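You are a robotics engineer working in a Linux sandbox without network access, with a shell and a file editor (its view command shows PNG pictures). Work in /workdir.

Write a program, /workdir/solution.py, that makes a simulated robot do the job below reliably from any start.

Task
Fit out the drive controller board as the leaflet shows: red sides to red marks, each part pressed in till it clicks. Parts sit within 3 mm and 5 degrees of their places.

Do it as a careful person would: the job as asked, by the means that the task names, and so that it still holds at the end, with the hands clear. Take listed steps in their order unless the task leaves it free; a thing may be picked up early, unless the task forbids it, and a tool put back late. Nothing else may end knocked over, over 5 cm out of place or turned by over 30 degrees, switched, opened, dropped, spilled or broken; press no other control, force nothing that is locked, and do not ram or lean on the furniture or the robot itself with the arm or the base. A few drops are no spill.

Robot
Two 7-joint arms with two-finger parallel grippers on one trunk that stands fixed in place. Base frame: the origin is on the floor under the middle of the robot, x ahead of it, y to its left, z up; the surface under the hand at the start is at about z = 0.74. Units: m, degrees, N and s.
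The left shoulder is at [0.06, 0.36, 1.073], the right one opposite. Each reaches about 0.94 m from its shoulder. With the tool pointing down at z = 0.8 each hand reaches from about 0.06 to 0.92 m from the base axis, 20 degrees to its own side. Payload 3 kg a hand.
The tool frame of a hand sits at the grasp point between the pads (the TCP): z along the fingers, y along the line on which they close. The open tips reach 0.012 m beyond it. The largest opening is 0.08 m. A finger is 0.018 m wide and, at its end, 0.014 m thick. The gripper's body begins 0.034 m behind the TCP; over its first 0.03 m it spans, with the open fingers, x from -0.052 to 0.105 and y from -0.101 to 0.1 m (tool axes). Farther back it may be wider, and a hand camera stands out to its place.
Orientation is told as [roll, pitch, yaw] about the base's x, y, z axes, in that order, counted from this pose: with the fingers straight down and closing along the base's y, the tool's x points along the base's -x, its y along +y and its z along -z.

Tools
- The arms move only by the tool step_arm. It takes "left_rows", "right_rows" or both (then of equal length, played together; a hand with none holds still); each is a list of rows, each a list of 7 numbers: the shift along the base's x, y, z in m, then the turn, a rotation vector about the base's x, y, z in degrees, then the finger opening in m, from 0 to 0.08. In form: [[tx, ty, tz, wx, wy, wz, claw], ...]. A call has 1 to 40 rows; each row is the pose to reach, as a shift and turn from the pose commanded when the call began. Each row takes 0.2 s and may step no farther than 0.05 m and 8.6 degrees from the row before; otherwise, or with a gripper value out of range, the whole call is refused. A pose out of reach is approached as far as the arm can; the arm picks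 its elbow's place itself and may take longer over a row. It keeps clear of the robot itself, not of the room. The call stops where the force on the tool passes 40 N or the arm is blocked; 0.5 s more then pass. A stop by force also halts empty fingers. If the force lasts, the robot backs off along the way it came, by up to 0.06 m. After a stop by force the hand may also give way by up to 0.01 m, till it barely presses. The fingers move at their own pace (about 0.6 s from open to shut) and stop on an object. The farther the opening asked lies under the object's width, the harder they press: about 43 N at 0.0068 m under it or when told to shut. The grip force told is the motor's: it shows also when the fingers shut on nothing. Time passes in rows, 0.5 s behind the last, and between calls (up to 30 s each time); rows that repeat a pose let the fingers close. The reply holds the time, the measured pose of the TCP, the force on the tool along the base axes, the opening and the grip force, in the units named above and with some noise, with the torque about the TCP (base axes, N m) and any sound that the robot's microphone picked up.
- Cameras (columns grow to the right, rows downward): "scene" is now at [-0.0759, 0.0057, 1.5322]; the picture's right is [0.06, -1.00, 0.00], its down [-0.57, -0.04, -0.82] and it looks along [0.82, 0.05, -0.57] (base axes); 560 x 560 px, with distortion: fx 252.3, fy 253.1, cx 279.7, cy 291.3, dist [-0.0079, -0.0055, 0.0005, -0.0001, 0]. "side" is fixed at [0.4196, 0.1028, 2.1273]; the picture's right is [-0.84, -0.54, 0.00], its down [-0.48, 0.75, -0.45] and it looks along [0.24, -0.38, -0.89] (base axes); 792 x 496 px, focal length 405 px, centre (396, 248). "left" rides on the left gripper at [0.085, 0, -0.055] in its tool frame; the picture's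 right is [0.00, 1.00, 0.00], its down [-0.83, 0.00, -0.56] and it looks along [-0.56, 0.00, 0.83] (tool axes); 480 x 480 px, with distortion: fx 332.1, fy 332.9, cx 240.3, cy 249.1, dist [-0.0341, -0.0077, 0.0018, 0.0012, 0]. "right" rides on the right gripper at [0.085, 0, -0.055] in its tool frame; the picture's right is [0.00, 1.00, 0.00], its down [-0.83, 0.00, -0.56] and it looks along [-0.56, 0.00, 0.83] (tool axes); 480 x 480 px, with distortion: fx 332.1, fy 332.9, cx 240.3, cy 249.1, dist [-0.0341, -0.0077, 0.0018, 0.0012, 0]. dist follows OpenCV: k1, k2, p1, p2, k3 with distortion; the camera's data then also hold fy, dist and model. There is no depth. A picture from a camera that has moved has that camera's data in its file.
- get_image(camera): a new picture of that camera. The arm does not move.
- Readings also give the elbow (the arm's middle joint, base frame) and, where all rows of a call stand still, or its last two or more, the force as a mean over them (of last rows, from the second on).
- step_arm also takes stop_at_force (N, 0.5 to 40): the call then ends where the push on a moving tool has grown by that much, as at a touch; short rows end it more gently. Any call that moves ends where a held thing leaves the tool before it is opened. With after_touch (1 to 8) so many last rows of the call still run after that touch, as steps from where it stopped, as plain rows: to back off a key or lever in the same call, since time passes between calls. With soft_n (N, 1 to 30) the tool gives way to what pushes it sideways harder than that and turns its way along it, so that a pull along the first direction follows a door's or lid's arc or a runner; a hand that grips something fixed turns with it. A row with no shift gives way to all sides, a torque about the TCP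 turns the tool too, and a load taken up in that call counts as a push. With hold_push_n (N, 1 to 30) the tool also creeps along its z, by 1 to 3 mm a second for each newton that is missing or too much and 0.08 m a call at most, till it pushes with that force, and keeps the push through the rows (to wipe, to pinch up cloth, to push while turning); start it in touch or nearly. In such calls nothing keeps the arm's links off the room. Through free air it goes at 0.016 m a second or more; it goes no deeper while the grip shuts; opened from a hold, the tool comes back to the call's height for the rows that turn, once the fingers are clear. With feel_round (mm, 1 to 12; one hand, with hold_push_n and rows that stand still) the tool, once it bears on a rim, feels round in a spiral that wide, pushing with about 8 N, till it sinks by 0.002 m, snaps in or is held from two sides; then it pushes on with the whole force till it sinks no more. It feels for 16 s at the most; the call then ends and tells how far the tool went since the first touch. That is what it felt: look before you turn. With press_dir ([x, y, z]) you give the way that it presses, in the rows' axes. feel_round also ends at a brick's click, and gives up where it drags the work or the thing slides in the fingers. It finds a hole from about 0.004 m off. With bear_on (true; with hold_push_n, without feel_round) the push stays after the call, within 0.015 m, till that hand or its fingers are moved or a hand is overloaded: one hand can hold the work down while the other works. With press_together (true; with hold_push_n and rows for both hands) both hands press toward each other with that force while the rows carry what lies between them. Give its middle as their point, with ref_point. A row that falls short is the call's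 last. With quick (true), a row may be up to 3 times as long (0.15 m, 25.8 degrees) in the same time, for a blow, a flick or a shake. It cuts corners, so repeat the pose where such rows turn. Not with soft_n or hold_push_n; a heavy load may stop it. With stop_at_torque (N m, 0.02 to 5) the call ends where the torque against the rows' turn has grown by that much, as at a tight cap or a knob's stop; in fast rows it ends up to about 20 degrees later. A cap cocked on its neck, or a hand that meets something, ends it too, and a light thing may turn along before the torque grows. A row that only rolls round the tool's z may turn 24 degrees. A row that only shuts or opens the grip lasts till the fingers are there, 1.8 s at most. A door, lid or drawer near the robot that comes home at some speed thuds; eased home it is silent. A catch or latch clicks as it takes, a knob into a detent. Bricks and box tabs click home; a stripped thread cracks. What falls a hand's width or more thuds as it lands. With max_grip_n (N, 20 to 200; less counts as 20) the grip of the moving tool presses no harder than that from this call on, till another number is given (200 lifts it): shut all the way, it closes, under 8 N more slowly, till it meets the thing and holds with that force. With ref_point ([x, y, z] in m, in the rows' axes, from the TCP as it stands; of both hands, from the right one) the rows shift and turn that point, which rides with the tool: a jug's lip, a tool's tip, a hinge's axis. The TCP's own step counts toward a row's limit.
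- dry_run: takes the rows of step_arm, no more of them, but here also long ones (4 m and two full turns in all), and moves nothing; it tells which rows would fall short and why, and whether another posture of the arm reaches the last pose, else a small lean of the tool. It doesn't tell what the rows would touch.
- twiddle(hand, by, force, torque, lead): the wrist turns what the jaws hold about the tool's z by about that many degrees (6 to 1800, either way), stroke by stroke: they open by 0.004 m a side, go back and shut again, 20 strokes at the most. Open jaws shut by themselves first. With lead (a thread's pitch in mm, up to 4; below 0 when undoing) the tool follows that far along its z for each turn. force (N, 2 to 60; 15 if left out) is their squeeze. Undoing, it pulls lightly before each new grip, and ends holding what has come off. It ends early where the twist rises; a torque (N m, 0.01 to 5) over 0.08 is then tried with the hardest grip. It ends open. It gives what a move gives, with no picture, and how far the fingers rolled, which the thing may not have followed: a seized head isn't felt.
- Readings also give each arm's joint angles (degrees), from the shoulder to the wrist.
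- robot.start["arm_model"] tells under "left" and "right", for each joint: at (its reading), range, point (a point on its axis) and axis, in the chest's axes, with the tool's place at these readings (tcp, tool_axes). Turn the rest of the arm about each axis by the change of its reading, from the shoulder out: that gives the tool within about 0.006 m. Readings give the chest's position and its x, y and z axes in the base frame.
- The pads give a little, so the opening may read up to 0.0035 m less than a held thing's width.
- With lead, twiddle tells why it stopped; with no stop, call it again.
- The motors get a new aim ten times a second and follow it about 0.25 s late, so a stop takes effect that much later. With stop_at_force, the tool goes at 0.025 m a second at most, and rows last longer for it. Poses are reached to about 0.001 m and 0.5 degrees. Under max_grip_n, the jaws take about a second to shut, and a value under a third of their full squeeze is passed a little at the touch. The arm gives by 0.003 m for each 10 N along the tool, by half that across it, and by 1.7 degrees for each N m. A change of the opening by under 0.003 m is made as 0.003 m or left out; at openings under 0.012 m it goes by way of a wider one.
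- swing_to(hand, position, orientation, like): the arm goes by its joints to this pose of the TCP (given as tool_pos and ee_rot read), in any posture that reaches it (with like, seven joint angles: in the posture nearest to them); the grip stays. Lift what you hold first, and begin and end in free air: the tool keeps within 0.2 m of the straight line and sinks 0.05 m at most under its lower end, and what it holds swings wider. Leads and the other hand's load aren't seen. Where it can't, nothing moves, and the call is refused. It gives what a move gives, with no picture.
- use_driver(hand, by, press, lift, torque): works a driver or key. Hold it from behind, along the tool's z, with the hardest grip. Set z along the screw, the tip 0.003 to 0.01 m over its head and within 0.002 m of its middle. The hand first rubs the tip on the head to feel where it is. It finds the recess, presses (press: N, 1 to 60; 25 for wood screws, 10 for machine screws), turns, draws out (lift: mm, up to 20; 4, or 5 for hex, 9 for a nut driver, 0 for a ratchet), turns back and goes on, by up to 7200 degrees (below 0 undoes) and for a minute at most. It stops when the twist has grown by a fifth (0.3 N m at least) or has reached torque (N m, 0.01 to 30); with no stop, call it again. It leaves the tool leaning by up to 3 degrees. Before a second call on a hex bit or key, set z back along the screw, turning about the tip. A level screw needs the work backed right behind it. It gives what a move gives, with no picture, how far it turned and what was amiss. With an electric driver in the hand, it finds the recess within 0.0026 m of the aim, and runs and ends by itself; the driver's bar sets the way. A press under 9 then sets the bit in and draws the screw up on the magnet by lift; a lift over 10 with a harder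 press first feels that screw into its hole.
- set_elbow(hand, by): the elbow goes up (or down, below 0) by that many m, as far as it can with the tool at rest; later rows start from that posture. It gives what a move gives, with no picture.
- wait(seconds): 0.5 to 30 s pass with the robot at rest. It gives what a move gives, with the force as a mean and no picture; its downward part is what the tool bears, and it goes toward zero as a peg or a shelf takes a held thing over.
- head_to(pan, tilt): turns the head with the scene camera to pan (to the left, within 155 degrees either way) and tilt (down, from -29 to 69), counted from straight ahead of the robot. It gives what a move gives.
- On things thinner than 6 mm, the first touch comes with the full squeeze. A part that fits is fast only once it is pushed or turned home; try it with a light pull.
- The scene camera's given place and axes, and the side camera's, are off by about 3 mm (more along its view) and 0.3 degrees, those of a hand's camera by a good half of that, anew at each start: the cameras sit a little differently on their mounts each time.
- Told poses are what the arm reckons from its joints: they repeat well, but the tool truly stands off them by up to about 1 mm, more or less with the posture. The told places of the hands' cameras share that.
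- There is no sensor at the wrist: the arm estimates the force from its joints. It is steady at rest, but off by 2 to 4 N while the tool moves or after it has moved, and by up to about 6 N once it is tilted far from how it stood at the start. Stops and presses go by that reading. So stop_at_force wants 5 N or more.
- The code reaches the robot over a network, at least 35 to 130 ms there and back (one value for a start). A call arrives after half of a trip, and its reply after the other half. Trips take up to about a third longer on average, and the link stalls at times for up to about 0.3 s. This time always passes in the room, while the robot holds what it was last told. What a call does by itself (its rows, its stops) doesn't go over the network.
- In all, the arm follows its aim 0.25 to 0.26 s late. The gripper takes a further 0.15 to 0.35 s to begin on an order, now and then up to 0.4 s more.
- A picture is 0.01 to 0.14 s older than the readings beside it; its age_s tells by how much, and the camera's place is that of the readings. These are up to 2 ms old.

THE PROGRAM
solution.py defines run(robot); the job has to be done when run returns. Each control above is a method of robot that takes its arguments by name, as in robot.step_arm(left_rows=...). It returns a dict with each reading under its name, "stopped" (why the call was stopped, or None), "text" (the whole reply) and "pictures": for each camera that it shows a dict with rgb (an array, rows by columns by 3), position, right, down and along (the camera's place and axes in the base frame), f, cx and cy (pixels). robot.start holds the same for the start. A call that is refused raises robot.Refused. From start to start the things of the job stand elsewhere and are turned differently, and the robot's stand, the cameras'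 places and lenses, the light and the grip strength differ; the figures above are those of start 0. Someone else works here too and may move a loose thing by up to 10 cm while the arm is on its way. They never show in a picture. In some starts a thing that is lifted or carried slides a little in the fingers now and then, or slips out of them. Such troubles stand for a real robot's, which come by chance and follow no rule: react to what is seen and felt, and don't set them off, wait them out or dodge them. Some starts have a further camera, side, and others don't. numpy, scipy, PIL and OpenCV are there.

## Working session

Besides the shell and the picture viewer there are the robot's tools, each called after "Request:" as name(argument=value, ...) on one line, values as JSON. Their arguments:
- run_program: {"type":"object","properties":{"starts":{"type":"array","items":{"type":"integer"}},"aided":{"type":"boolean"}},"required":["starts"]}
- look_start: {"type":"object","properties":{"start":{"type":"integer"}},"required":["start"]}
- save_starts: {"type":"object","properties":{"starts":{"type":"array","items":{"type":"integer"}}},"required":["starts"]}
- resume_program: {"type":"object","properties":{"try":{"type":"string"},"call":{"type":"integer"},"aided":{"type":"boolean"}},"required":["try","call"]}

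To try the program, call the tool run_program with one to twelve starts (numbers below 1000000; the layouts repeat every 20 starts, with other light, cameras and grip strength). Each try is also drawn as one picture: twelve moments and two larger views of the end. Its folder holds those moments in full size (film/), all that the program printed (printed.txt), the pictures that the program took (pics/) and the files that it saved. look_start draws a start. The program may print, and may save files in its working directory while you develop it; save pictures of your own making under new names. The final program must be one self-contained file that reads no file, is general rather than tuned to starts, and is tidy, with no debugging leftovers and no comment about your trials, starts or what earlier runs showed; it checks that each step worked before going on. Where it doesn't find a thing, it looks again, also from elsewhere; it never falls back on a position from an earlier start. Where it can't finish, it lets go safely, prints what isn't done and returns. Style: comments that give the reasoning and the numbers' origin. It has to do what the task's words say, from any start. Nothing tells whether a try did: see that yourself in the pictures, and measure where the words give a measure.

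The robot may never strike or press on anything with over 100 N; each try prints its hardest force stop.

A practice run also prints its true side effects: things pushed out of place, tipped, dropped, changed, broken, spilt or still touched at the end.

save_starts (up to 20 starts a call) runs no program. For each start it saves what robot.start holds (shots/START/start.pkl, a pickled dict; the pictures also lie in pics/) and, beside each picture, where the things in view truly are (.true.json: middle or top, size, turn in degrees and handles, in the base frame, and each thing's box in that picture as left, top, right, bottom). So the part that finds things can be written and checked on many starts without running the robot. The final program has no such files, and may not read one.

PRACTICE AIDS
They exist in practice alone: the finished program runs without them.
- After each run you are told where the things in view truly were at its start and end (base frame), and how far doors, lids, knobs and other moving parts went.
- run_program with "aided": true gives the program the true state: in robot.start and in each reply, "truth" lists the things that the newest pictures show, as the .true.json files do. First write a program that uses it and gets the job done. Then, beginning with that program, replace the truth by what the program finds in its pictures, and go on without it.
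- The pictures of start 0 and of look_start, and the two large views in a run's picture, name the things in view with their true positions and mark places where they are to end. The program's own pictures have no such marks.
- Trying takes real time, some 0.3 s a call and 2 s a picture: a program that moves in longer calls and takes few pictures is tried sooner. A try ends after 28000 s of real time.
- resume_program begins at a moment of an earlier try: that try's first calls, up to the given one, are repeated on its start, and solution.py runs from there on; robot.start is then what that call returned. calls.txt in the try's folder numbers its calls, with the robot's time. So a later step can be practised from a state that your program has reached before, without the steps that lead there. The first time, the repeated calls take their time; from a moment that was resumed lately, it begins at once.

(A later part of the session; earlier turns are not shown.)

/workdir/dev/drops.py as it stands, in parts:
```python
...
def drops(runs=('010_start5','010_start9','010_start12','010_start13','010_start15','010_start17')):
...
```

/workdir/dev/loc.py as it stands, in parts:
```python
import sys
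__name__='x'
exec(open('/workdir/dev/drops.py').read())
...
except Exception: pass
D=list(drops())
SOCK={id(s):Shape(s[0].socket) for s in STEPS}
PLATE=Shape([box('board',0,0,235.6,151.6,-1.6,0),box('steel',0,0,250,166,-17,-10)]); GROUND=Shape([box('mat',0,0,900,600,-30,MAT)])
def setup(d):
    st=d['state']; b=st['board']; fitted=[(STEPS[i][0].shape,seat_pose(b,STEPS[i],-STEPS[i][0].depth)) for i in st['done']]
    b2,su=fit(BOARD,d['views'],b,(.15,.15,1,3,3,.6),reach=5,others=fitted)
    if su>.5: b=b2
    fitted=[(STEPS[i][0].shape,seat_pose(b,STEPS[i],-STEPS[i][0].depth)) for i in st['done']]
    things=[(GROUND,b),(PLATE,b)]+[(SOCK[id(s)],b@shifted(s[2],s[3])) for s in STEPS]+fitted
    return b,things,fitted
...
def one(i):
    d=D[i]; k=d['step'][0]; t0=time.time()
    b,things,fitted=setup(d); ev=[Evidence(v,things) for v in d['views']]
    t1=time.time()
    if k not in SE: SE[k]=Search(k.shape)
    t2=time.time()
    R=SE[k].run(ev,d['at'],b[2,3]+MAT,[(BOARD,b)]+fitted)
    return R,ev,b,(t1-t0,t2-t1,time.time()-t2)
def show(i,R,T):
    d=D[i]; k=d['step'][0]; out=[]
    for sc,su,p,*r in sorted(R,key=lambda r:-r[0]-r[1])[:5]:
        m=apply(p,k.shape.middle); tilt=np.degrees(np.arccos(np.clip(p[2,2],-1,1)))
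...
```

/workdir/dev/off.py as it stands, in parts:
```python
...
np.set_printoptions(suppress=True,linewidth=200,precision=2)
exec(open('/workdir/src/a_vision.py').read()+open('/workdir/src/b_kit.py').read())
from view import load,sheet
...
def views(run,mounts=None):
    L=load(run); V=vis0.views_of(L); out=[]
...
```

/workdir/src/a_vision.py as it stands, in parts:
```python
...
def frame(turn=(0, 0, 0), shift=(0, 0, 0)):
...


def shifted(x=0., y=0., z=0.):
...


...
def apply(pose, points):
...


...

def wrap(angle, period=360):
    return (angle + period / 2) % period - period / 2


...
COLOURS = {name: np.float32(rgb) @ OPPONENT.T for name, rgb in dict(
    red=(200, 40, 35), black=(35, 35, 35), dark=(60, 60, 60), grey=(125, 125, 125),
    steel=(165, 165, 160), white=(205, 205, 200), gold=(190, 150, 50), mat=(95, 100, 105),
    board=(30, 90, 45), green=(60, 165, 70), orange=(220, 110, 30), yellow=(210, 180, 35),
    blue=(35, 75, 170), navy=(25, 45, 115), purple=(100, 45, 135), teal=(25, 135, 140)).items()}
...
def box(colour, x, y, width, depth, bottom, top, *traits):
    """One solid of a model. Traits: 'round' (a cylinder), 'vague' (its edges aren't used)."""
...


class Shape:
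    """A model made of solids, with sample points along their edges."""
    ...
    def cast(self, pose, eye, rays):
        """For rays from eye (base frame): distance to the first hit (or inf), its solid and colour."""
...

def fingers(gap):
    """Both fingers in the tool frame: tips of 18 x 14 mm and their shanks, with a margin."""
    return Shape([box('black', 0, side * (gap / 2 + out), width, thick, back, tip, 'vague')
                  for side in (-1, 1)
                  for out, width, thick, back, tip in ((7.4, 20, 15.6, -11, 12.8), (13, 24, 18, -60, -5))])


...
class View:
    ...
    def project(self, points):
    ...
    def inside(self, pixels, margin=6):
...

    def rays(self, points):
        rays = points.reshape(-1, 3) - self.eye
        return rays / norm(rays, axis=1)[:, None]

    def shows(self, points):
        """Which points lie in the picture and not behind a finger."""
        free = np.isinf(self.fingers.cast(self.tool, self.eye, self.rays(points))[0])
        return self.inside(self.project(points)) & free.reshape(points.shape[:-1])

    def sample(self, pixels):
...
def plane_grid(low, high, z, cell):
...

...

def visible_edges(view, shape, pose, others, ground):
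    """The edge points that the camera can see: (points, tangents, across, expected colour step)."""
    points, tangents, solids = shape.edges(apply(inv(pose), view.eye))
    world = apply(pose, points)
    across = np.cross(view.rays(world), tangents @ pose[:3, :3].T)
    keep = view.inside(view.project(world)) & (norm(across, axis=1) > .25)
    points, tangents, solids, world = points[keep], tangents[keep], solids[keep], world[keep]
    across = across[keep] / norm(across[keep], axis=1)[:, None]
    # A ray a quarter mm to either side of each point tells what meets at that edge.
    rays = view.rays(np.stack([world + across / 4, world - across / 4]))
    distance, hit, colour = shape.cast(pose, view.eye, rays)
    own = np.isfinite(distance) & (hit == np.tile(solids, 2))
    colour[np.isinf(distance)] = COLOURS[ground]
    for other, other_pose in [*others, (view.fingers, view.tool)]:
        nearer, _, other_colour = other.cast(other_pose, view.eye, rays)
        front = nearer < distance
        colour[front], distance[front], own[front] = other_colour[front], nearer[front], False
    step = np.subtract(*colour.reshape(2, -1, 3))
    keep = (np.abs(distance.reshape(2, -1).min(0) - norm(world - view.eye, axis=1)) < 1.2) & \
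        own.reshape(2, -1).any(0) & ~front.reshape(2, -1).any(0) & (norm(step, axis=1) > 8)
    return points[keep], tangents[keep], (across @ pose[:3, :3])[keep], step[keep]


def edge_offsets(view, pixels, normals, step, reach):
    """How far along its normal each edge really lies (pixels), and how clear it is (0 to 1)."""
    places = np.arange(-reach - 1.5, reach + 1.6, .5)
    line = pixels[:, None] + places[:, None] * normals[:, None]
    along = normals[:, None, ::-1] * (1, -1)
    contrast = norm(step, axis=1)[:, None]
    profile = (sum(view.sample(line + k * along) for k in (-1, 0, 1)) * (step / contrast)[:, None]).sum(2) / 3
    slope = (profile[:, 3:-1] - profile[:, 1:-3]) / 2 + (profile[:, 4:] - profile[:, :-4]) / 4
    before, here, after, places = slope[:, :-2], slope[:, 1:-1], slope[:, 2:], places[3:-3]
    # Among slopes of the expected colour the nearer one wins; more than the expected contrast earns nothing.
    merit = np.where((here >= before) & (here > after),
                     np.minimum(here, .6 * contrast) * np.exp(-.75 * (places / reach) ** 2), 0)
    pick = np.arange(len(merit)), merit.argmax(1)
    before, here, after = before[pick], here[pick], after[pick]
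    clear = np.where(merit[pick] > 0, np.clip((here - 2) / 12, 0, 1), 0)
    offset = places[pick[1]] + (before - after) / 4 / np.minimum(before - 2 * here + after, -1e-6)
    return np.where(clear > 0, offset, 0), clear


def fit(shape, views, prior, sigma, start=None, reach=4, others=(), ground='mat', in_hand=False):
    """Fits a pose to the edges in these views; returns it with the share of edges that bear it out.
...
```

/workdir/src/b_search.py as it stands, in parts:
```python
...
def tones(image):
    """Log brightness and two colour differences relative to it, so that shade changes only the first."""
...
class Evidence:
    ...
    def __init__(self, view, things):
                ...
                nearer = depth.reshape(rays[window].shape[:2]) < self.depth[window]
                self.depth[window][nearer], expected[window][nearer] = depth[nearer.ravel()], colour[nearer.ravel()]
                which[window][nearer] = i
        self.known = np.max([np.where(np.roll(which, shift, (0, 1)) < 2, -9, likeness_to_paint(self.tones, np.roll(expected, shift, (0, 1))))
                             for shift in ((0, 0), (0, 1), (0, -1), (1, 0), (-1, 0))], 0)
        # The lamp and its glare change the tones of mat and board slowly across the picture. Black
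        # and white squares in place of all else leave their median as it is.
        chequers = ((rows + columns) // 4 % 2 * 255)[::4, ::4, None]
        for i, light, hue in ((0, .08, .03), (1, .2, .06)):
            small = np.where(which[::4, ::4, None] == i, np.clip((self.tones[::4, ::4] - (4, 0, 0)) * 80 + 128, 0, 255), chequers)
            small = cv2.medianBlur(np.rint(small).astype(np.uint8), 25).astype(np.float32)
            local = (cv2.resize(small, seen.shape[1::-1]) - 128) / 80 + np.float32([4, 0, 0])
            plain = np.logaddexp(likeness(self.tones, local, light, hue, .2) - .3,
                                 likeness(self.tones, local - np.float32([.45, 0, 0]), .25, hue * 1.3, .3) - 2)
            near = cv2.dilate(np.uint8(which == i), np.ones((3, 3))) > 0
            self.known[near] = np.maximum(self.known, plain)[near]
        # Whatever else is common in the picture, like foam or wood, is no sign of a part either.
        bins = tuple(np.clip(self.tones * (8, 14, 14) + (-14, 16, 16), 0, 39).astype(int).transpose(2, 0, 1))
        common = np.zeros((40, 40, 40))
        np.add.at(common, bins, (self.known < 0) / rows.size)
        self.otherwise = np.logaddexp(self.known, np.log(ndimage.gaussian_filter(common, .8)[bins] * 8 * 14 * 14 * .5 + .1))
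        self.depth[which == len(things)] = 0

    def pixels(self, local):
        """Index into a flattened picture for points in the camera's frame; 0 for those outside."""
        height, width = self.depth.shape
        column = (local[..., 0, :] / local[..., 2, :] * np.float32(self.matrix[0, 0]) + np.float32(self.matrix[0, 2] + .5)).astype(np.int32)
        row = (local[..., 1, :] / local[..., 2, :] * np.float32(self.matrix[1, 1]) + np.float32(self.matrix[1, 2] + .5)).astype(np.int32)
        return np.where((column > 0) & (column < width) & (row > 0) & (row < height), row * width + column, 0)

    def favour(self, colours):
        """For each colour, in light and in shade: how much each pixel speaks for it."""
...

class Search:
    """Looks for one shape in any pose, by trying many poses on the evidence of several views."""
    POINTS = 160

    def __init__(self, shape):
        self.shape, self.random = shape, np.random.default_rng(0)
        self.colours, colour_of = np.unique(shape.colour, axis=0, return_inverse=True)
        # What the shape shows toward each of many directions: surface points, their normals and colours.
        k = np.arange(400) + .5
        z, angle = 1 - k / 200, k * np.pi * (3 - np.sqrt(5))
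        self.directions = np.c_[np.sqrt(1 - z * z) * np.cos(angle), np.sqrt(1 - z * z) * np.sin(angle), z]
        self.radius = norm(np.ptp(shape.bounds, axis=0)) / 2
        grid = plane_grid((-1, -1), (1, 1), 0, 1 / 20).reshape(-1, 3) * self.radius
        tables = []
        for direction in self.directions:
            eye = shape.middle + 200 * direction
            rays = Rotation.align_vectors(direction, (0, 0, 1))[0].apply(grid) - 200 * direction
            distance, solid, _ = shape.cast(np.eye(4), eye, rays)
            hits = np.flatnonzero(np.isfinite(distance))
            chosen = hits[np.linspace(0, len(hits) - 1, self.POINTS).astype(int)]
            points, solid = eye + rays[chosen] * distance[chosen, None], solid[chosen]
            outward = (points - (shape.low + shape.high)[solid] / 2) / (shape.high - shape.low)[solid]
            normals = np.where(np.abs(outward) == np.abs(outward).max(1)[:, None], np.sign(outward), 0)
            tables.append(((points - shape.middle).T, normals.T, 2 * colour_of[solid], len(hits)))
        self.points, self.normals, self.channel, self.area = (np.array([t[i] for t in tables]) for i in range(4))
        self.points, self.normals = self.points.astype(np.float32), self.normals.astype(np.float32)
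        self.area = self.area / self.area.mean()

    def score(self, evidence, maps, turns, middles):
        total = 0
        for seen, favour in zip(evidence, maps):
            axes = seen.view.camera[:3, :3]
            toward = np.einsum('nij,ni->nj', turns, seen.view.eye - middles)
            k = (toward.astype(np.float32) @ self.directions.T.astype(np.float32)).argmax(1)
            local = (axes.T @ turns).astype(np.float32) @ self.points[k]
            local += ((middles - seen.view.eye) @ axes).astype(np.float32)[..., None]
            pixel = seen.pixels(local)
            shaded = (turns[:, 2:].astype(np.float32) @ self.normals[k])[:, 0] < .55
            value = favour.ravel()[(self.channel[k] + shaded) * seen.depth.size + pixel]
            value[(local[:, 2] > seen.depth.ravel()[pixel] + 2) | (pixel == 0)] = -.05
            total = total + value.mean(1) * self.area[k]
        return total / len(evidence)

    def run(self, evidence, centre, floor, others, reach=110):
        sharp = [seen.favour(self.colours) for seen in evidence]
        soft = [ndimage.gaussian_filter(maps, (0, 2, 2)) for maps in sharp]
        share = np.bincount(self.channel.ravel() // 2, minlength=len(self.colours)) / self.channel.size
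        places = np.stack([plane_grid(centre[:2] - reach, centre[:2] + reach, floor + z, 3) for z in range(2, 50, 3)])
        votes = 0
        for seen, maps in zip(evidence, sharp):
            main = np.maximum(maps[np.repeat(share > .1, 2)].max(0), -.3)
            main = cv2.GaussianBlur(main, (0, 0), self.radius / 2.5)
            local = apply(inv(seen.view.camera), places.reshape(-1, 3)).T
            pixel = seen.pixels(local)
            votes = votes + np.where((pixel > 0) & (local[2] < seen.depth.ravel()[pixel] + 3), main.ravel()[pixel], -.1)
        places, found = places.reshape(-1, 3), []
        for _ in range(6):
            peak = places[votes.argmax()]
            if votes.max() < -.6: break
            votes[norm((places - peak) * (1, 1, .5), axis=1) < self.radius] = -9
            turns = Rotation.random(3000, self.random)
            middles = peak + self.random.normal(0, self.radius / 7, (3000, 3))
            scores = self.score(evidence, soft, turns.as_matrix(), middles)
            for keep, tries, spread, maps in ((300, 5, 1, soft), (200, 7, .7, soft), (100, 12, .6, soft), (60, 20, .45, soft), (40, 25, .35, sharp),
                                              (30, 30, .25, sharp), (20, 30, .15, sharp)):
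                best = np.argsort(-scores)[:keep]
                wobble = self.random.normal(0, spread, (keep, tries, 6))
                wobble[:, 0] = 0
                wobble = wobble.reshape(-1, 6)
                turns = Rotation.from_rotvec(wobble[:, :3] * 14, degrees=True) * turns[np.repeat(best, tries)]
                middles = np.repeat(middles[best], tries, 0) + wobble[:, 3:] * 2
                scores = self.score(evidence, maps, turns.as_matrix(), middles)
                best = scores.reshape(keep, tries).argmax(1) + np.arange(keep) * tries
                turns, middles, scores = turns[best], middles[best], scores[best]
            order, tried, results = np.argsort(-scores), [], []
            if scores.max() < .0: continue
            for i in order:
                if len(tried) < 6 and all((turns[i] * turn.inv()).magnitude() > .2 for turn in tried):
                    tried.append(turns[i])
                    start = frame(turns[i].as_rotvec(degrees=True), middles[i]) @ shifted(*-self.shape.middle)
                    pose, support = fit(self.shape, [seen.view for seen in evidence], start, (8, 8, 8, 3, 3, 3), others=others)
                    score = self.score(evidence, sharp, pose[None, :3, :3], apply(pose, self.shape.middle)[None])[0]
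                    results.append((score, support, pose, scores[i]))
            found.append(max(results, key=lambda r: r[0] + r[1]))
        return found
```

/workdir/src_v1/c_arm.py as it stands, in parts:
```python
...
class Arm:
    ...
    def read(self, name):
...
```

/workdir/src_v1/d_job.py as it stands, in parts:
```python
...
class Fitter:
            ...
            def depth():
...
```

View /tmp/a.png

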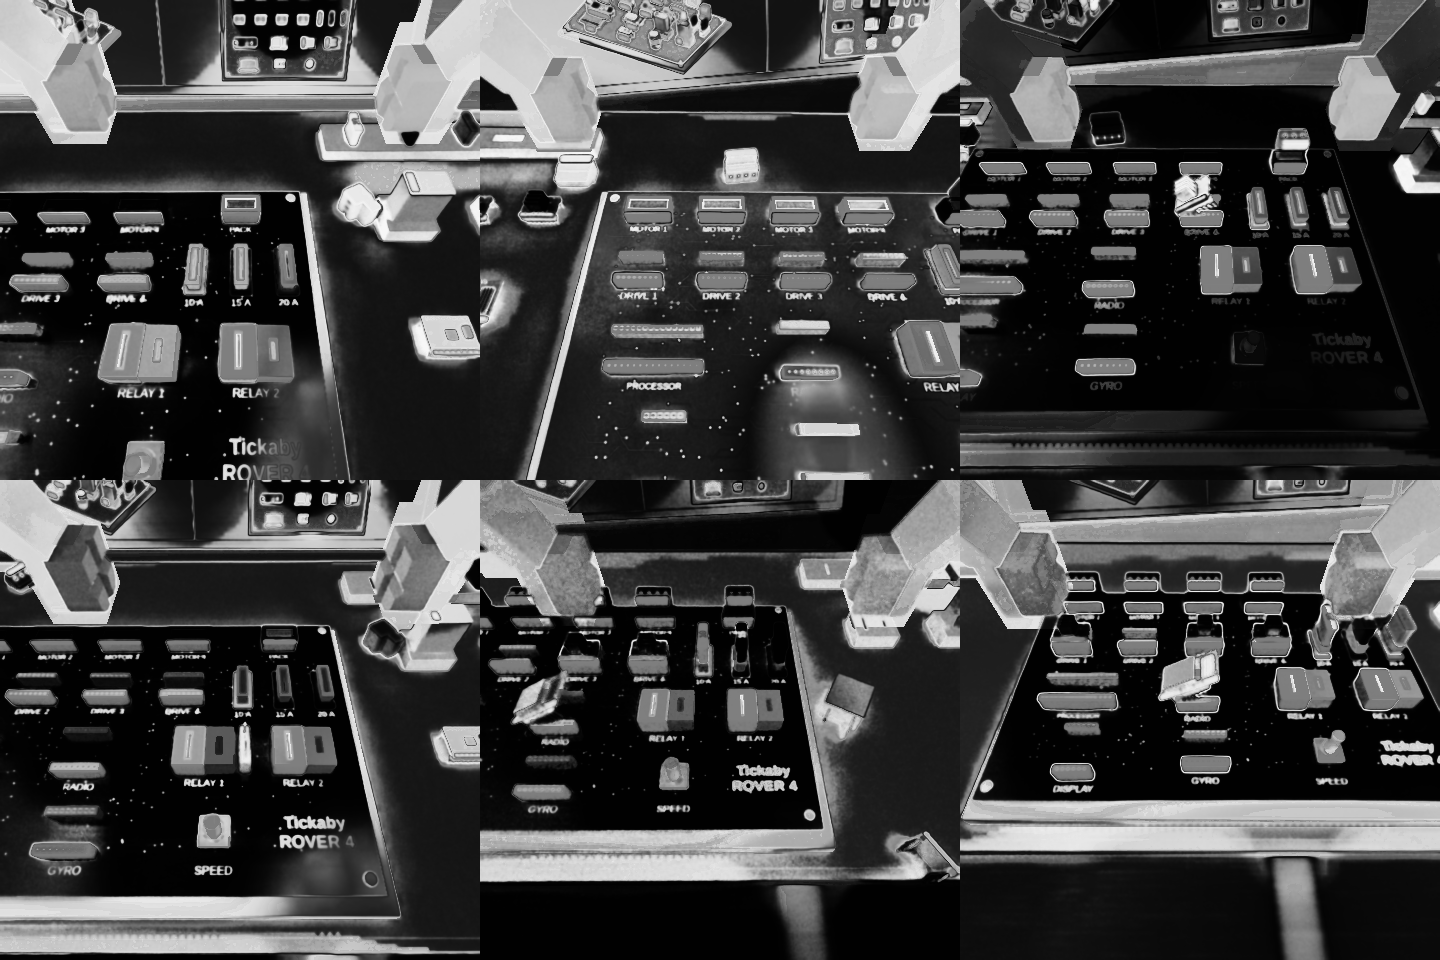

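```bash
cd /workdir && python - <<'E'
p='src/a_vision.py'; s=open(p).read()
a=s.index('def visible_edges'); b=s.index('def edge_offsets')
s=s[:a]+'''def visible_edges(view, shape, pose, others, ground):
    """The shape's outline as far as it lies in the picture and clear of the fingers."""
    edges = shape.outline(pose, view.eye, others, ground)
    points, across = apply(pose, edges[0]), edges[2] @ pose[:3, :3].T
    keep = view.shows(points + across / 4) & view.shows(points - across / 4)
    return [each[keep] for each in edges]


'''+s[b:]
s=s.replace('''

def fingers(gap):''','''
    def outline(self, pose, eye, others=(), ground='mat'):
        """The edge points that can be seen from eye: (points, tangents, across, expected colour step)."""
        points, tangents, solids = self.edges(apply(inv(pose), eye))
        sight = apply(pose, points) - eye
        across = np.cross(unit(sight), tangents @ pose[:3, :3].T)
        lengthwise, across = norm(across, axis=1) < .25, unit(across)
        # A ray a quarter mm to either side of each point tells what meets at that edge.
        rays = unit(np.vstack([sight + across / 4, sight - across / 4]))
        distance, hit, colour = self.cast(pose, eye, rays)
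        own = np.isfinite(distance) & (hit == np.tile(solids, 2))
        colour[np.isinf(distance)] = COLOURS[ground]
        for other, other_pose in others:
            nearer, _, other_colour = other.cast(other_pose, eye, rays)
            front = nearer < distance
            colour[front], distance[front], own[front] = other_colour[front], nearer[front], False
        step = np.subtract(*colour.reshape(2, -1, 3))
        keep = (np.abs(distance.reshape(2, -1).min(0) - norm(sight, axis=1)) < 1.2) & \\
            own.reshape(2, -1).any(0) & (norm(step, axis=1) > 8) & ~lengthwise
        return points[keep], tangents[keep], (across @ pose[:3, :3])[keep], step[keep]


def fingers(gap):''')
s=s.replace('''        rays = points.reshape(-1, 3) - self.eye
        return rays / norm(rays, axis=1)[:, None]
''','''        return unit(points.reshape(-1, 3) - self.eye)
''')
s=s.replace('''def wrap(angle''','''def unit(vectors):
    return vectors / np.maximum(norm(vectors, axis=-1, keepdims=True), 1e-9)


def wrap(angle''')
s=s.replace('''        """Which points lie in the picture and not behind a finger."""
        free = np.isinf(self.fingers.cast(self.tool, self.eye, self.rays(points))[0])
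        return self.inside(self.project(points)) & free.reshape(points.shape[:-1])
''','''        """Which points lie in the picture and not behind a finger."""
        finger = self.fingers.cast(self.tool, self.eye, self.rays(points))[0].reshape(points.shape[:-1])
        return self.inside(self.project(points)) & (finger > norm(points - self.eye, axis=-1))
''')
open(p,'w').write(s)

p='src/b_search.py'; s=open(p).read()
s=s.replace('''        for i, light, hue in ((0, .08, .03), (1, .2, .06)):
            small = np.where(which[::4, ::4, None] == i, np.clip''','''        grey = np.hypot(self.tones[..., 1], self.tones[..., 2]) < .22
        self.known[(which == 2) & grey] = 3.5  # bare metal may mirror anything
        for i, light, hue in ((0, .08, .03), (1, .2, .06)):
            small = np.where(((which == i) & (grey | (i > 0)))[::4, ::4, None], np.clip''')
s=s.replace('''        self.depth[which == len(things)] = 0
''','''        self.depth[which == len(things)] = 0
        # Edges as the cosine and sine of twice their angle, so that they can be blurred. All clear
        # edges count the same, but those of known things nothing.
        scaled = self.tones * np.float32([1, 1.5, 1.5])
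        dx, dy = (cv2.Sobel(scaled, -1, i, 1 - i, scale=1 / 8) for i in (1, 0))
        xx, yy, xy = (dx * dx).sum(2), (dy * dy).sum(2), (dx * dy).sum(2)
        novel = cv2.dilate(cv2.GaussianBlur(np.float32(self.known < 1.5), (0, 0), 1.5), np.ones((5, 5)))
        strength = xx + yy
        self.edges = np.array([yy - xx, -2 * xy]) * novel / (strength + cv2.dilate(strength, np.ones((5, 5))) / 3 + .025 ** 2)
''')
a=s.index('class Search')
s=s[:a]+'''class Search:
    """Looks for one shape in any pose, by trying many poses on the evidence of several views."""
    FACE, EDGE = 120, 60

    def __init__(self, shape):
        self.shape, self.random = shape, np.random.default_rng(0)
        self.colours, colour_of = np.unique(shape.colour, axis=0, return_inverse=True)
        # What the shape shows toward each of many directions: surface points, their normals and colours.
        k = np.arange(400) + .5
        z, angle = 1 - k / 200, k * np.pi * (3 - np.sqrt(5))
        self.directions = np.c_[np.sqrt(1 - z * z) * np.cos(angle), np.sqrt(1 - z * z) * np.sin(angle), z]
        self.radius = norm(np.ptp(shape.bounds, axis=0)) / 2
        grid = plane_grid((-1, -1), (1, 1), 0, 1 / 20).reshape(-1, 3) * self.radius
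        askew = frame((30, -10, 0))  # lit like this, all three sides of a box differ
        tables = []
        for direction in self.directions:
            eye = shape.middle + 200 * direction
            rays = Rotation.align_vectors(direction, (0, 0, 1))[0].apply(grid) - 200 * direction
            distance, solid, _ = shape.cast(np.eye(4), eye, rays)
            hits = np.flatnonzero(np.isfinite(distance))
            chosen = hits[np.linspace(0, len(hits) - 1, self.FACE).astype(int)]
            points, solid = eye + rays[chosen] * distance[chosen, None], solid[chosen]
            outward = (points - (shape.low + shape.high)[solid] / 2) / (shape.high - shape.low)[solid]
            normals = np.where(np.abs(outward) == np.abs(outward).max(1)[:, None], np.sign(outward), 0)
            edges, tangents, _, _ = shape.outline(askew, apply(askew, eye), ground='purple' )
            chosen = np.flatnonzero(edges[:, 2] > (5.9 if len(shape.low) > 9 and shape.bounds[1,2]<19 else -1))
            chosen = chosen[np.linspace(0, len(chosen) - 1, self.EDGE).astype(int)]
            tables.append((np.vstack([points - shape.middle, edges[chosen] - shape.middle]).T, normals.T, tangents[chosen].T, len(hits), 2 * colour_of[solid]))
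        self.points, self.normals, self.tangents, self.area = (np.float32([t[i] for t in tables]) for i in range(4))
        self.channel = np.array([t[4] for t in tables])
        self.area /= self.area.mean()

    def score(self, evidence, maps, turns, middles):
        total = 0
        for seen, (favour, edges) in zip(evidence, maps):
            axes = seen.view.camera[:3, :3]
            toward = np.einsum('nij,ni->nj', turns, seen.view.eye - middles)
            k = (np.float32(toward) @ np.float32(self.directions.T)).argmax(1)
            rotation, middle = np.float32(axes.T @ turns), np.float32((middles - seen.view.eye) @ axes)
            local = rotation @ self.points[k] + middle[..., None]
            pixel = seen.pixels(local)
            shown = (local[:, 2] < seen.depth.ravel()[pixel] + 2) & (pixel > 0)
            shaded = (np.float32(turns[:, 2:]) @ self.normals[k])[:, 0] < .55
            faces = favour.ravel()[(self.channel[k] + shaded) * seen.depth.size + pixel[:, :self.FACE]]
            x, y = ((rotation[:, :2] - middle[:, :2, None] / middle[:, 2:, None] * rotation[:, 2:]) @ self.tangents[k]).transpose(1, 0, 2)
            cos, sin = edges.reshape(2, -1)[:, pixel[:, self.FACE:]]
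            lines = (cos * (x * x - y * y) + sin * 2 * x * y) / (x * x + y * y + .01)
            total = total + np.where(shown[:, :self.FACE], faces, -.05).mean(1) * self.area[k] * WF + (lines * shown[:, self.FACE:]).mean(1)
        return total / len(evidence)

    def run(self, evidence, centre, floor, others, reach=110):
        favours = [seen.favour(self.colours) for seen in evidence]
        soft, sharp = ([(ndimage.gaussian_filter(favour, (0, blur, blur)), ndimage.gaussian_filter(seen.edges, (0, blur, blur)) * gain)
                        for seen, favour in zip(evidence, favours)] for blur, gain in ((2, 1.6), (.7, 1)))
        share = np.bincount(self.channel.ravel() // 2, minlength=len(self.colours)) / self.channel.size
        places = np.stack([plane_grid(centre[:2] - reach, centre[:2] + reach, floor + z, 3) for z in range(3, 50, 3)])
        votes = 0
        for seen, maps in zip(evidence, favours):
            main = np.maximum(maps[np.repeat(share > .12, 2)].max(0), -.2) + .2
            size = self.radius * .5
            main = cv2.GaussianBlur(main, (0, 0), size) - cv2.GaussianBlur(main, (0, 0), size * 2.5) * .7
            local = apply(inv(seen.view.camera), places.reshape(-1, 3)).T
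            pixel = seen.pixels(local)
            votes = votes + np.sqrt(.02 + np.maximum(0, np.where((pixel > 0) & (local[2] < seen.depth.ravel()[pixel] + 3), main.ravel()[pixel], 0)))
        places, found, seeds = places.reshape(-1, 3), [], []
        for _ in range(14):
            peak = places[votes.argmax()]
            votes[norm((places - peak) * (1, 1, .6), axis=1) < self.radius] = -9
            turns = Rotation.random(3000, self.random)
            middles = peak + self.random.normal(0, self.radius / 7, (3000, 3))
            scores = self.score(evidence, soft, turns.as_matrix(), middles)
            seeds.append(self.improve(evidence, turns, middles, scores, floor, ((200, 5, 1, soft), (100, 8, .7, soft))))
        seeds.sort(key=lambda seed: -seed[2].max())
        for seed in seeds[:5]:
            turns, middles, scores = self.improve(evidence, *seed, floor, ((100, 12, .8, soft), (70, 20, .6, soft), (50, 25, .4, soft), (40, 25, .3, sharp), (30, 30, .2, sharp)))
            order, tried, results = np.argsort(-scores), [], []
            for i in order:
                if len(tried) < 5 and all((turns[i] * turn.inv()).magnitude() > .2 for turn in tried):
                    tried.append(turns[i])
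                    start = frame(turns[i].as_rotvec(degrees=True), middles[i]) @ shifted(*-self.shape.middle)
                    pose, support = fit(self.shape, [seen.view for seen in evidence], start, (8, 8, 8, 3, 3, 3), reach=3, others=others)
                    score = self.score(evidence, sharp, pose[None, :3, :3], apply(pose, self.shape.middle)[None])[0]
                    results.append((score, support, pose, scores[i]))
            found.append(max(results, key=lambda r: r[0] + r[1] / 2))
        return found

    def improve(self, evidence, turns, middles, scores, floor, rounds):
        for keep, tries, spread, maps in rounds:
            best = np.argsort(-scores)[:keep]
            wobble = self.random.normal(0, spread, (keep, tries, 6))
            wobble[:, 0] = 0
            wobble = wobble.reshape(-1, 6)
            turns = Rotation.from_rotvec(wobble[:, :3] * 14, degrees=True) * turns[np.repeat(best, tries)]
            middles = np.repeat(middles[best], tries, 0) + wobble[:, 3:] * 2
            scores = self.score(evidence, maps, turns.as_matrix(), middles)
            best = scores.reshape(keep, tries).argmax(1) + np.arange(keep) * tries
            turns, middles, scores = turns[best], middles[best], scores[best]
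        return turns, middles, scores


WF = .8
'''
open(p,'w').write(s)
p='dev/loc.py'; s=open(p).read()
s=s.replace("PLATE=Shape([box('board',0,0,235.6,151.6,-1.6,0),box('steel',0,0,250,166,-17,-10)]);","PCB=Shape([box('board',0,0,235.6,151.6,-1.6,0)]); PLATE=Shape([box('steel',0,0,250,166,-17,-10)]);").replace("(PLATE,b)]","(PCB,b),(PLATE,b)]")
s+='''
def job(i):
    R,ev,b,T=one(i); return i,R,T
def many(idx):
    import multiprocessing as mp; out={}
    cv2.setNumThreads(1)
    idx=sorted(idx,key=lambda i:D[i]['step'][0].name)
    with mp.get_context('fork').Pool(2) as p:
        for i,R,T in p.imap(job,idx,2): out[i]=R; show(i,R,T)
    pickle.dump(out,open('/tmp/loc.pkl','wb')); return out
'''
s=s.replace("__name__='x'","_N=__name__; __name__='x'").replace("D=list(drops())\n","D=list(drops()); __name__=_N\n").replace("[:5]:","[:3]:")
open(p,'w').write(s)
E
cat > /tmp/s.py <<'E'
exec(open('/workdir/dev/loc.py').read())
many(range(79))
E
time OMP_NUM_THREADS=1 OPENBLAS_NUM_THREADS=1 python /tmp/s.py 2>&1 | cut -c1-150
```

```text
10 15 A 7s 0.72/0.97 OK0.5,40/40 | 0.09/0.21 ?[814, -214, 753],120 | 0.13/0.13 ?[805, -209, 762],122
28 15 A 10s 1.05/0.90 OK1.0,90/87 | 1.05/0.90 OK1.0,90/87 | 0.83/0.72 BAD7,94/87
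41 15 A 7s 0.95/0.98 OK1.7,0/0 | 0.95/0.98 OK1.7,0/0 | 0.64/0.54 BAD9,173/0
53 15 A 6s 0.78/0.86 OK1.0,40/40 | 0.07/0.37 ?[715, -86, 796],137 | 0.06/0.36 ?[714, -40, 789],32
63 15 A 6s 0.86/0.86 OK0.7,40/40 | 0.04/0.42 ?[812, -226, 753],88 | 0.01/0.27 ?[801, -204, 767],93
14 DISPLAY 10s 0.29/0.46 ?[641, 98, 754],15 | 0.14/0.37 ?[689, 24, 762],126 | 0.06/0.18 ?[631, 94, 777],100
32 DISPLAY 11s 0.65/0.95 ?[639, 21, 781],48 | 0.19/0.52 ?[640, 28, 771],50 | 0.16/0.33 ?[696, 79, 751],123
43 DISPLAY 9s 0.46/0.64 ?[638, 169, 757],1 | 0.20/0.39 ?[639, 170, 753],14 | 0.19/0.22 ?[702, 131, 744],125
57 DISPLAY 10s 0.49/0.82 ?[642, 165, 758],0 | 0.21/0.40 ?[643, 162, 756],29 | -0.06/0.42 ?[757, 92, 760],134
67 DISPLAY 11s 0.55/0.71 ?[641, 111, 757],3 | 0.33/0.47 ?[641, 110, 753],11 | 0.09/0.59 ?[686, 16, 762],131
74 DISPLAY 13s 0.19/0.36 ?[699, 189, 750],119 | 0.01/0.35 ?[757, 59, 804],141 | 0.08/0.18 ?[636, 122, 751],117
5 DRIVE 1 9s 0.61/0.63 OK0.4,1/0 | 0.60/0.62 OK0.5,2/0 | 0.56/0.66 OK0.4,0/0
6 DRIVE 2 10s 0.66/0.63 OK0.2,1/0 | 0.65/0.62 OK0.5,2/0 | 0.59/0.60 OK0.5,0/0
7 DRIVE 3 7s 0.66/0.71 OK0.4,2/0 | 0.68/0.70 OK0.4,1/0 | 0.66/0.69 OK0.7,0/0
8 DRIVE 4 6s 0.66/0.68 OK0.3,0/0 | 0.64/0.68 OK0.7,1/0 | 0.60/0.62 OK0.7,1/0
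24 DRIVE 1 6s 0.59/0.81 OK0.8,1/0 | 0.59/0.80 OK0.9,2/0 | 0.57/0.81 OK0.9,1/0
25 DRIVE 3 10s 0.63/0.78 OK1.0,1/0 | 0.64/0.77 OK1.1,0/0 | 0.53/0.84 OK0.7,47/48
26 DRIVE 4 6s 0.50/0.87 OK0.6,37/37 | -0.02/0.61 ?[720, -92, 761],141 | -0.04/0.55 ?[679, -142, 768],147
37 DRIVE 1 8s 0.63/0.64 OK0.6,1/0 | 0.58/0.57 OK0.9,1/0 | 0.59/0.54 OK0.4,0/0
38 DRIVE 2 9s 0.47/0.74 OK0.4,38/37 | 0.06/0.38 ?[750, 4, 762],128 | -0.02/0.43 ?[714, 39, 759],79
39 DRIVE 3 8s 0.63/0.57 OK0.7,0/0 | 0.57/0.60 OK1.0,3/0 | 0.46/0.57 OK0.8,108/110
48 DRIVE 1 7s 0.61/0.71 OK1.2,0/0 | 0.48/0.75 OK1.4,2/0 | 0.53/0.66 OK0.7,31/30
49 DRIVE 2 7s 0.57/0.81 OK0.6,30/30 | 0.63/0.70 OK0.7,1/0 | 0.65/0.67 OK0.5,1/0
50 DRIVE 3 8s 0.49/0.83 OK0.6,37/38 | 0.03/0.53 ?[747, -42, 760],110 | 0.05/0.51 ?[674, -137, 762],142
51 DRIVE 4 7s 0.59/0.80 OK1.0,15/16 | 0.49/0.79 OK0.8,37/37 | 0.03/0.87 ?[677, -92, 765],163
1 MOTOR 1 8s 0.81/0.78 OK1.6,87/90 | 0.82/0.72 OK1.8,88/90 | 0.52/0.50 BAD3,14/2
2 MOTOR 2 7s 0.76/0.71 OK0.5,89/90 | 0.56/0.79 OK0.9,5/2 | 0.59/0.57 OK1.0,87/90
3 MOTOR 3 5s 0.71/0.79 OK0.8,47/53 | 0.73/0.67 OK0.5,91/90 | 0.67/0.43 OK1.8,89/90
4 MOTOR 4 5s 0.88/0.81 OK0.9,49/53 | 0.87/0.81 OK0.9,49/53 | 0.82/0.84 OK0.4,1/0
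20 MOTOR 1 5s 0.90/0.87 OK0.2,89/90 | 0.90/0.87 OK0.2,89/90 | 0.90/0.83 OK0.1,88/90
21 MOTOR 2 6s 0.96/0.86 OK0.6,89/90 | 0.88/0.74 OK1.3,177/180 | 0.86/0.73 OK1.0,177/180
22 MOTOR 3 5s 0.92/0.85 OK0.5,89/90 | 0.79/0.75 OK1.0,178/180 | 0.78/0.68 OK1.2,178/180
23 MOTOR 4 5s 0.93/0.82 OK0.2,89/90 | 0.89/0.84 OK0.3,90/90 | 0.87/0.75 OK0.9,178/180
15 GYRO 8s 0.93/0.81 ?[677, -197, 757],2 | 0.38/0.45 ?[680, -200, 754],25 | 0.18/0.48 ?[758, -236, 790],157
33 GYRO 8s 0.81/0.86 ?[655, -109, 774],1 | 0.67/0.69 ?[655, -110, 772],10 | 0.09/0.55 ?[666, -103, 766],86
44 GYRO 8s 0.89/0.83 ?[689, -202, 759],0 | 0.89/0.83 ?[689, -202, 759],1 | 0.17/0.45 ?[768, -232, 790],155
58 GYRO 8s 0.14/0.64 ?[637, -145, 760],62 | 0.17/0.28 ?[587, -159, 755],173 | 0.11/0.29 ?[670, 21, 767],117
68 GYRO 10s 0.75/0.85 ?[638, -46, 783],8 | 0.74/0.84 ?[638, -46, 783],7 | 0.27/0.32 ?[685, 25, 775],57
75 GYRO 10s 0.30/0.76 ?[606, -218, 762],77 | 0.10/0.74 ?[646, -149, 760],53 | 0.25/0.49 ?[678, -32, 781],39
18 SPEED 5s 0.54/0.92 ?[525, -126, 749],0 | 0.20/1.00 ?[741, -219, 768],136 | 0.23/0.11 ?[692, -100, 785],35
36 SPEED 5s 0.41/0.98 ?[666, -219, 759],0 | 0.21/0.67 ?[674, -105, 775],119 | 0.21/0.35 ?[706, -147, 763],55
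47 SPEED 5s 0.49/0.92 ?[646, -222, 761],88 | 0.52/0.45 ?[646, -222, 758],107 | 0.15/0.60 ?[683, -99, 770],129
61 SPEED 6s 0.82/0.92 ?[663, -201, 760],0 | 0.80/0.93 ?[663, -201, 760],1 | 0.46/0.76 ?[754, -234, 754],136
71 SPEED 6s 0.84/0.94 ?[663, -205, 759],0 | 0.47/0.65 ?[754, -231, 752],135 | 0.36/0.65 ?[755, -244, 752],137
78 SPEED 6s 0.76/0.97 OK0.8,0/0 | 0.72/0.97 OK0.8,0/0 | 0.38/0.70 ?[755, -230, 753],133
0 PACK 7s 0.89/0.81 OK1.0,89/90 | 0.89/0.80 OK1.3,88/90 | 0.87/0.80 OK1.3,88/90
19 PACK 7s 0.80/0.85 OK0.5,1/0 | 0.78/0.85 OK0.4,1/0 | 0.77/0.80 OK0.9,3/0
13 PROCESSOR 12s 0.74/0.67 OK0.6,1/0 | 0.11/0.14 ?[802, 205, 768],143 | 0.08/0.14 ?[814, 226, 756],145
31 PROCESSOR 12s 0.68/0.68 OK0.5,176/177 | 0.57/0.47 OK2.4,176/177 | 0.03/0.76 ?[625, 152, 776],111
56 PROCESSOR 10s 0.78/0.77 OK0.9,45/46 | 0.06/0.36 ?[705, 21, 764],112 | 0.08/0.30 ?[677, 9, 761],68
66 PROCESSOR 12s 0.83/0.75 OK0.3,2/0 | 0.18/0.33 BAD6,18/0 | 0.04/0.22 ?[632, 169, 753],98
73 PROCESSOR 13s 0.80/0.82 OK0.8,1/0 | 0.12/0.24 ?[697, 176, 769],167 | 0.10/0.20 ?[804, 139, 767],143
12 RADIO 9s 0.66/0.72 OK0.9,0/0 | 0.06/0.51 ?[710, 2, 757],55 | 0.14/0.32 ?[706, 28, 764],116
30 RADIO 6s 0.70/0.72 OK1.2,0/0 | 0.27/0.21 ?[802, 104, 768],138 | 0.16/0.26 ?[643, 160, 752],131
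55 RADIO 11s 0.62/0.78 OK0.5,2/0 | 0.18/0.54 ?[707, 32, 754],70 | 0.10/0.43 ?[689, -41, 762],57
65 RADIO 9s 0.60/0.81 OK1.0,0/0 | 0.13/0.52 ?[784, 75, 780],44 | 0.05/0.42 ?[708, 33, 761],115
72 RADIO 10s 0.40/0.85 OK0.6,28/29 | 0.15/0.41 ?[781, 60, 789],139 | 0.09/0.33 ?[765, -134, 802],141
9 10 A 5s 0.52/0.60 BAD6,3/180 | 0.25/0.59 ?[676, -91, 771],21 | 0.07/0.67 ?[795, -207, 774],78
27 10 A 4s 0.62/0.78 OK0.5,87/87 | 0.27/0.94 ?[676, -88, 769],2 | 0.28/0.72 ?[707, -46, 777],171
40 10 A 5s 0.56/0.95 OK2.2,91/89 | 0.27/1.00 ?[680, -90, 776],84 | 0.02/0.34 ?[800, -206, 782],117
52 10 A 6s 1.09/0.75 OK1.1,86/87 | 0.95/0.47 BAD4,95/87 | 0.27/0.94 ?[676, -141, 769],10
62 10 A 6s 0.45/0.74 OK0.9,93/88 | 0.24/0.61 ?[676, -90, 771],29 | -0.01/0.17 ?[801, -203, 768],89
16 RELAY 1 5s 0.74/0.89 OK0.9,49/49 | 0.67/0.62 OK1.4,54/49 | 0.32/0.69 ?[682, -195, 751],154
17 RELAY 2 4s 0.27/0.60 ?[679, -197, 754],176 | 0.25/0.28 ?[748, -276, 776],133 | 0.27/0.24 ?[744, -273, 781],119
34 RELAY 1 5s 0.29/0.78 ?[657, -108, 769],175 | 0.04/0.86 OK0.3,89/90 | 0.13/0.32 ?[646, -106, 761],27
35 RELAY 2 4s 0.59/0.91 ?[695, -148, 784],94 | 0.29/0.84 ?[657, -109, 769],177 | 0.18/0.37 ?[705, -151, 774],79
45 RELAY 1 5s 0.15/0.85 ?[825, -228, 756],116 | 0.36/0.58 ?[689, -197, 751],94 | 0.24/0.51 ?[825, -203, 761],121
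46 RELAY 2 5s 0.32/0.85 ?[745, -261, 766],90 | 0.27/0.39 ?[694, -200, 753],155 | 0.23/0.23 ?[697, -296, 749],11
59 RELAY 1 6s 0.77/0.75 OK0.8,23/23 | 0.09/0.71 ?[640, -147, 760],174 | 0.42/0.26 BAD6,9/23
60 RELAY 2 6s 0.75/0.67 OK1.0,22/22 | 0.67/0.64 BAD9,157/22 | 0.52/0.75 OK0.8,1/0
69 RELAY 1 7s 0.82/0.79 OK1.1,94/96 | 0.81/0.79 OK1.1,94/96 | 0.75/0.50 OK0.9,92/96
70 RELAY 2 7s 0.21/0.48 ?[814, -328, 765],115 | 0.18/0.39 ?[746, -268, 783],133 | 0.23/0.27 ?[688, -302, 757],161
76 RELAY 1 6s 0.30/0.90 OK1.1,89/90 | 0.25/0.45 ?[756, -227, 760],86 | 0.25/0.42 BAD8,92/90
77 RELAY 2 7s 0.26/0.78 OK1.3,92/91 | 0.35/0.34 ?[757, -233, 753],84 | 0.32/0.28 ?[758, -238, 756],92
11 20 A 5s 0.53/0.50 OK0.6,86/87 | 0.46/0.39 BAD8,131/87 | 0.01/0.30 ?[852, -291, 764],121
29 20 A 4s 0.94/0.65 OK1.3,82/87 | 0.86/0.64 BAD1,74/87 | 0.56/0.33 BAD11,156/87
42 20 A 6s 0.86/0.83 OK1.2,39/38 | 0.83/0.78 OK1.1,38/38 | 0.11/0.00 ?[821, -202, 748],153
54 20 A 5s 0.93/0.76 BAD7,32/145 | 0.48/0.36 BAD8,112/145 | 0.03/0.04 ?[795, -230, 746],158
64 20 A 7s 1.09/0.71 OK0.6,80/87 | 0.89/0.42 BAD1,72/87 | 0.06/0.17 ?[811, -304, 785],122
real	4m56.715s
user	8m41.777s
sys	0m4.172s
```

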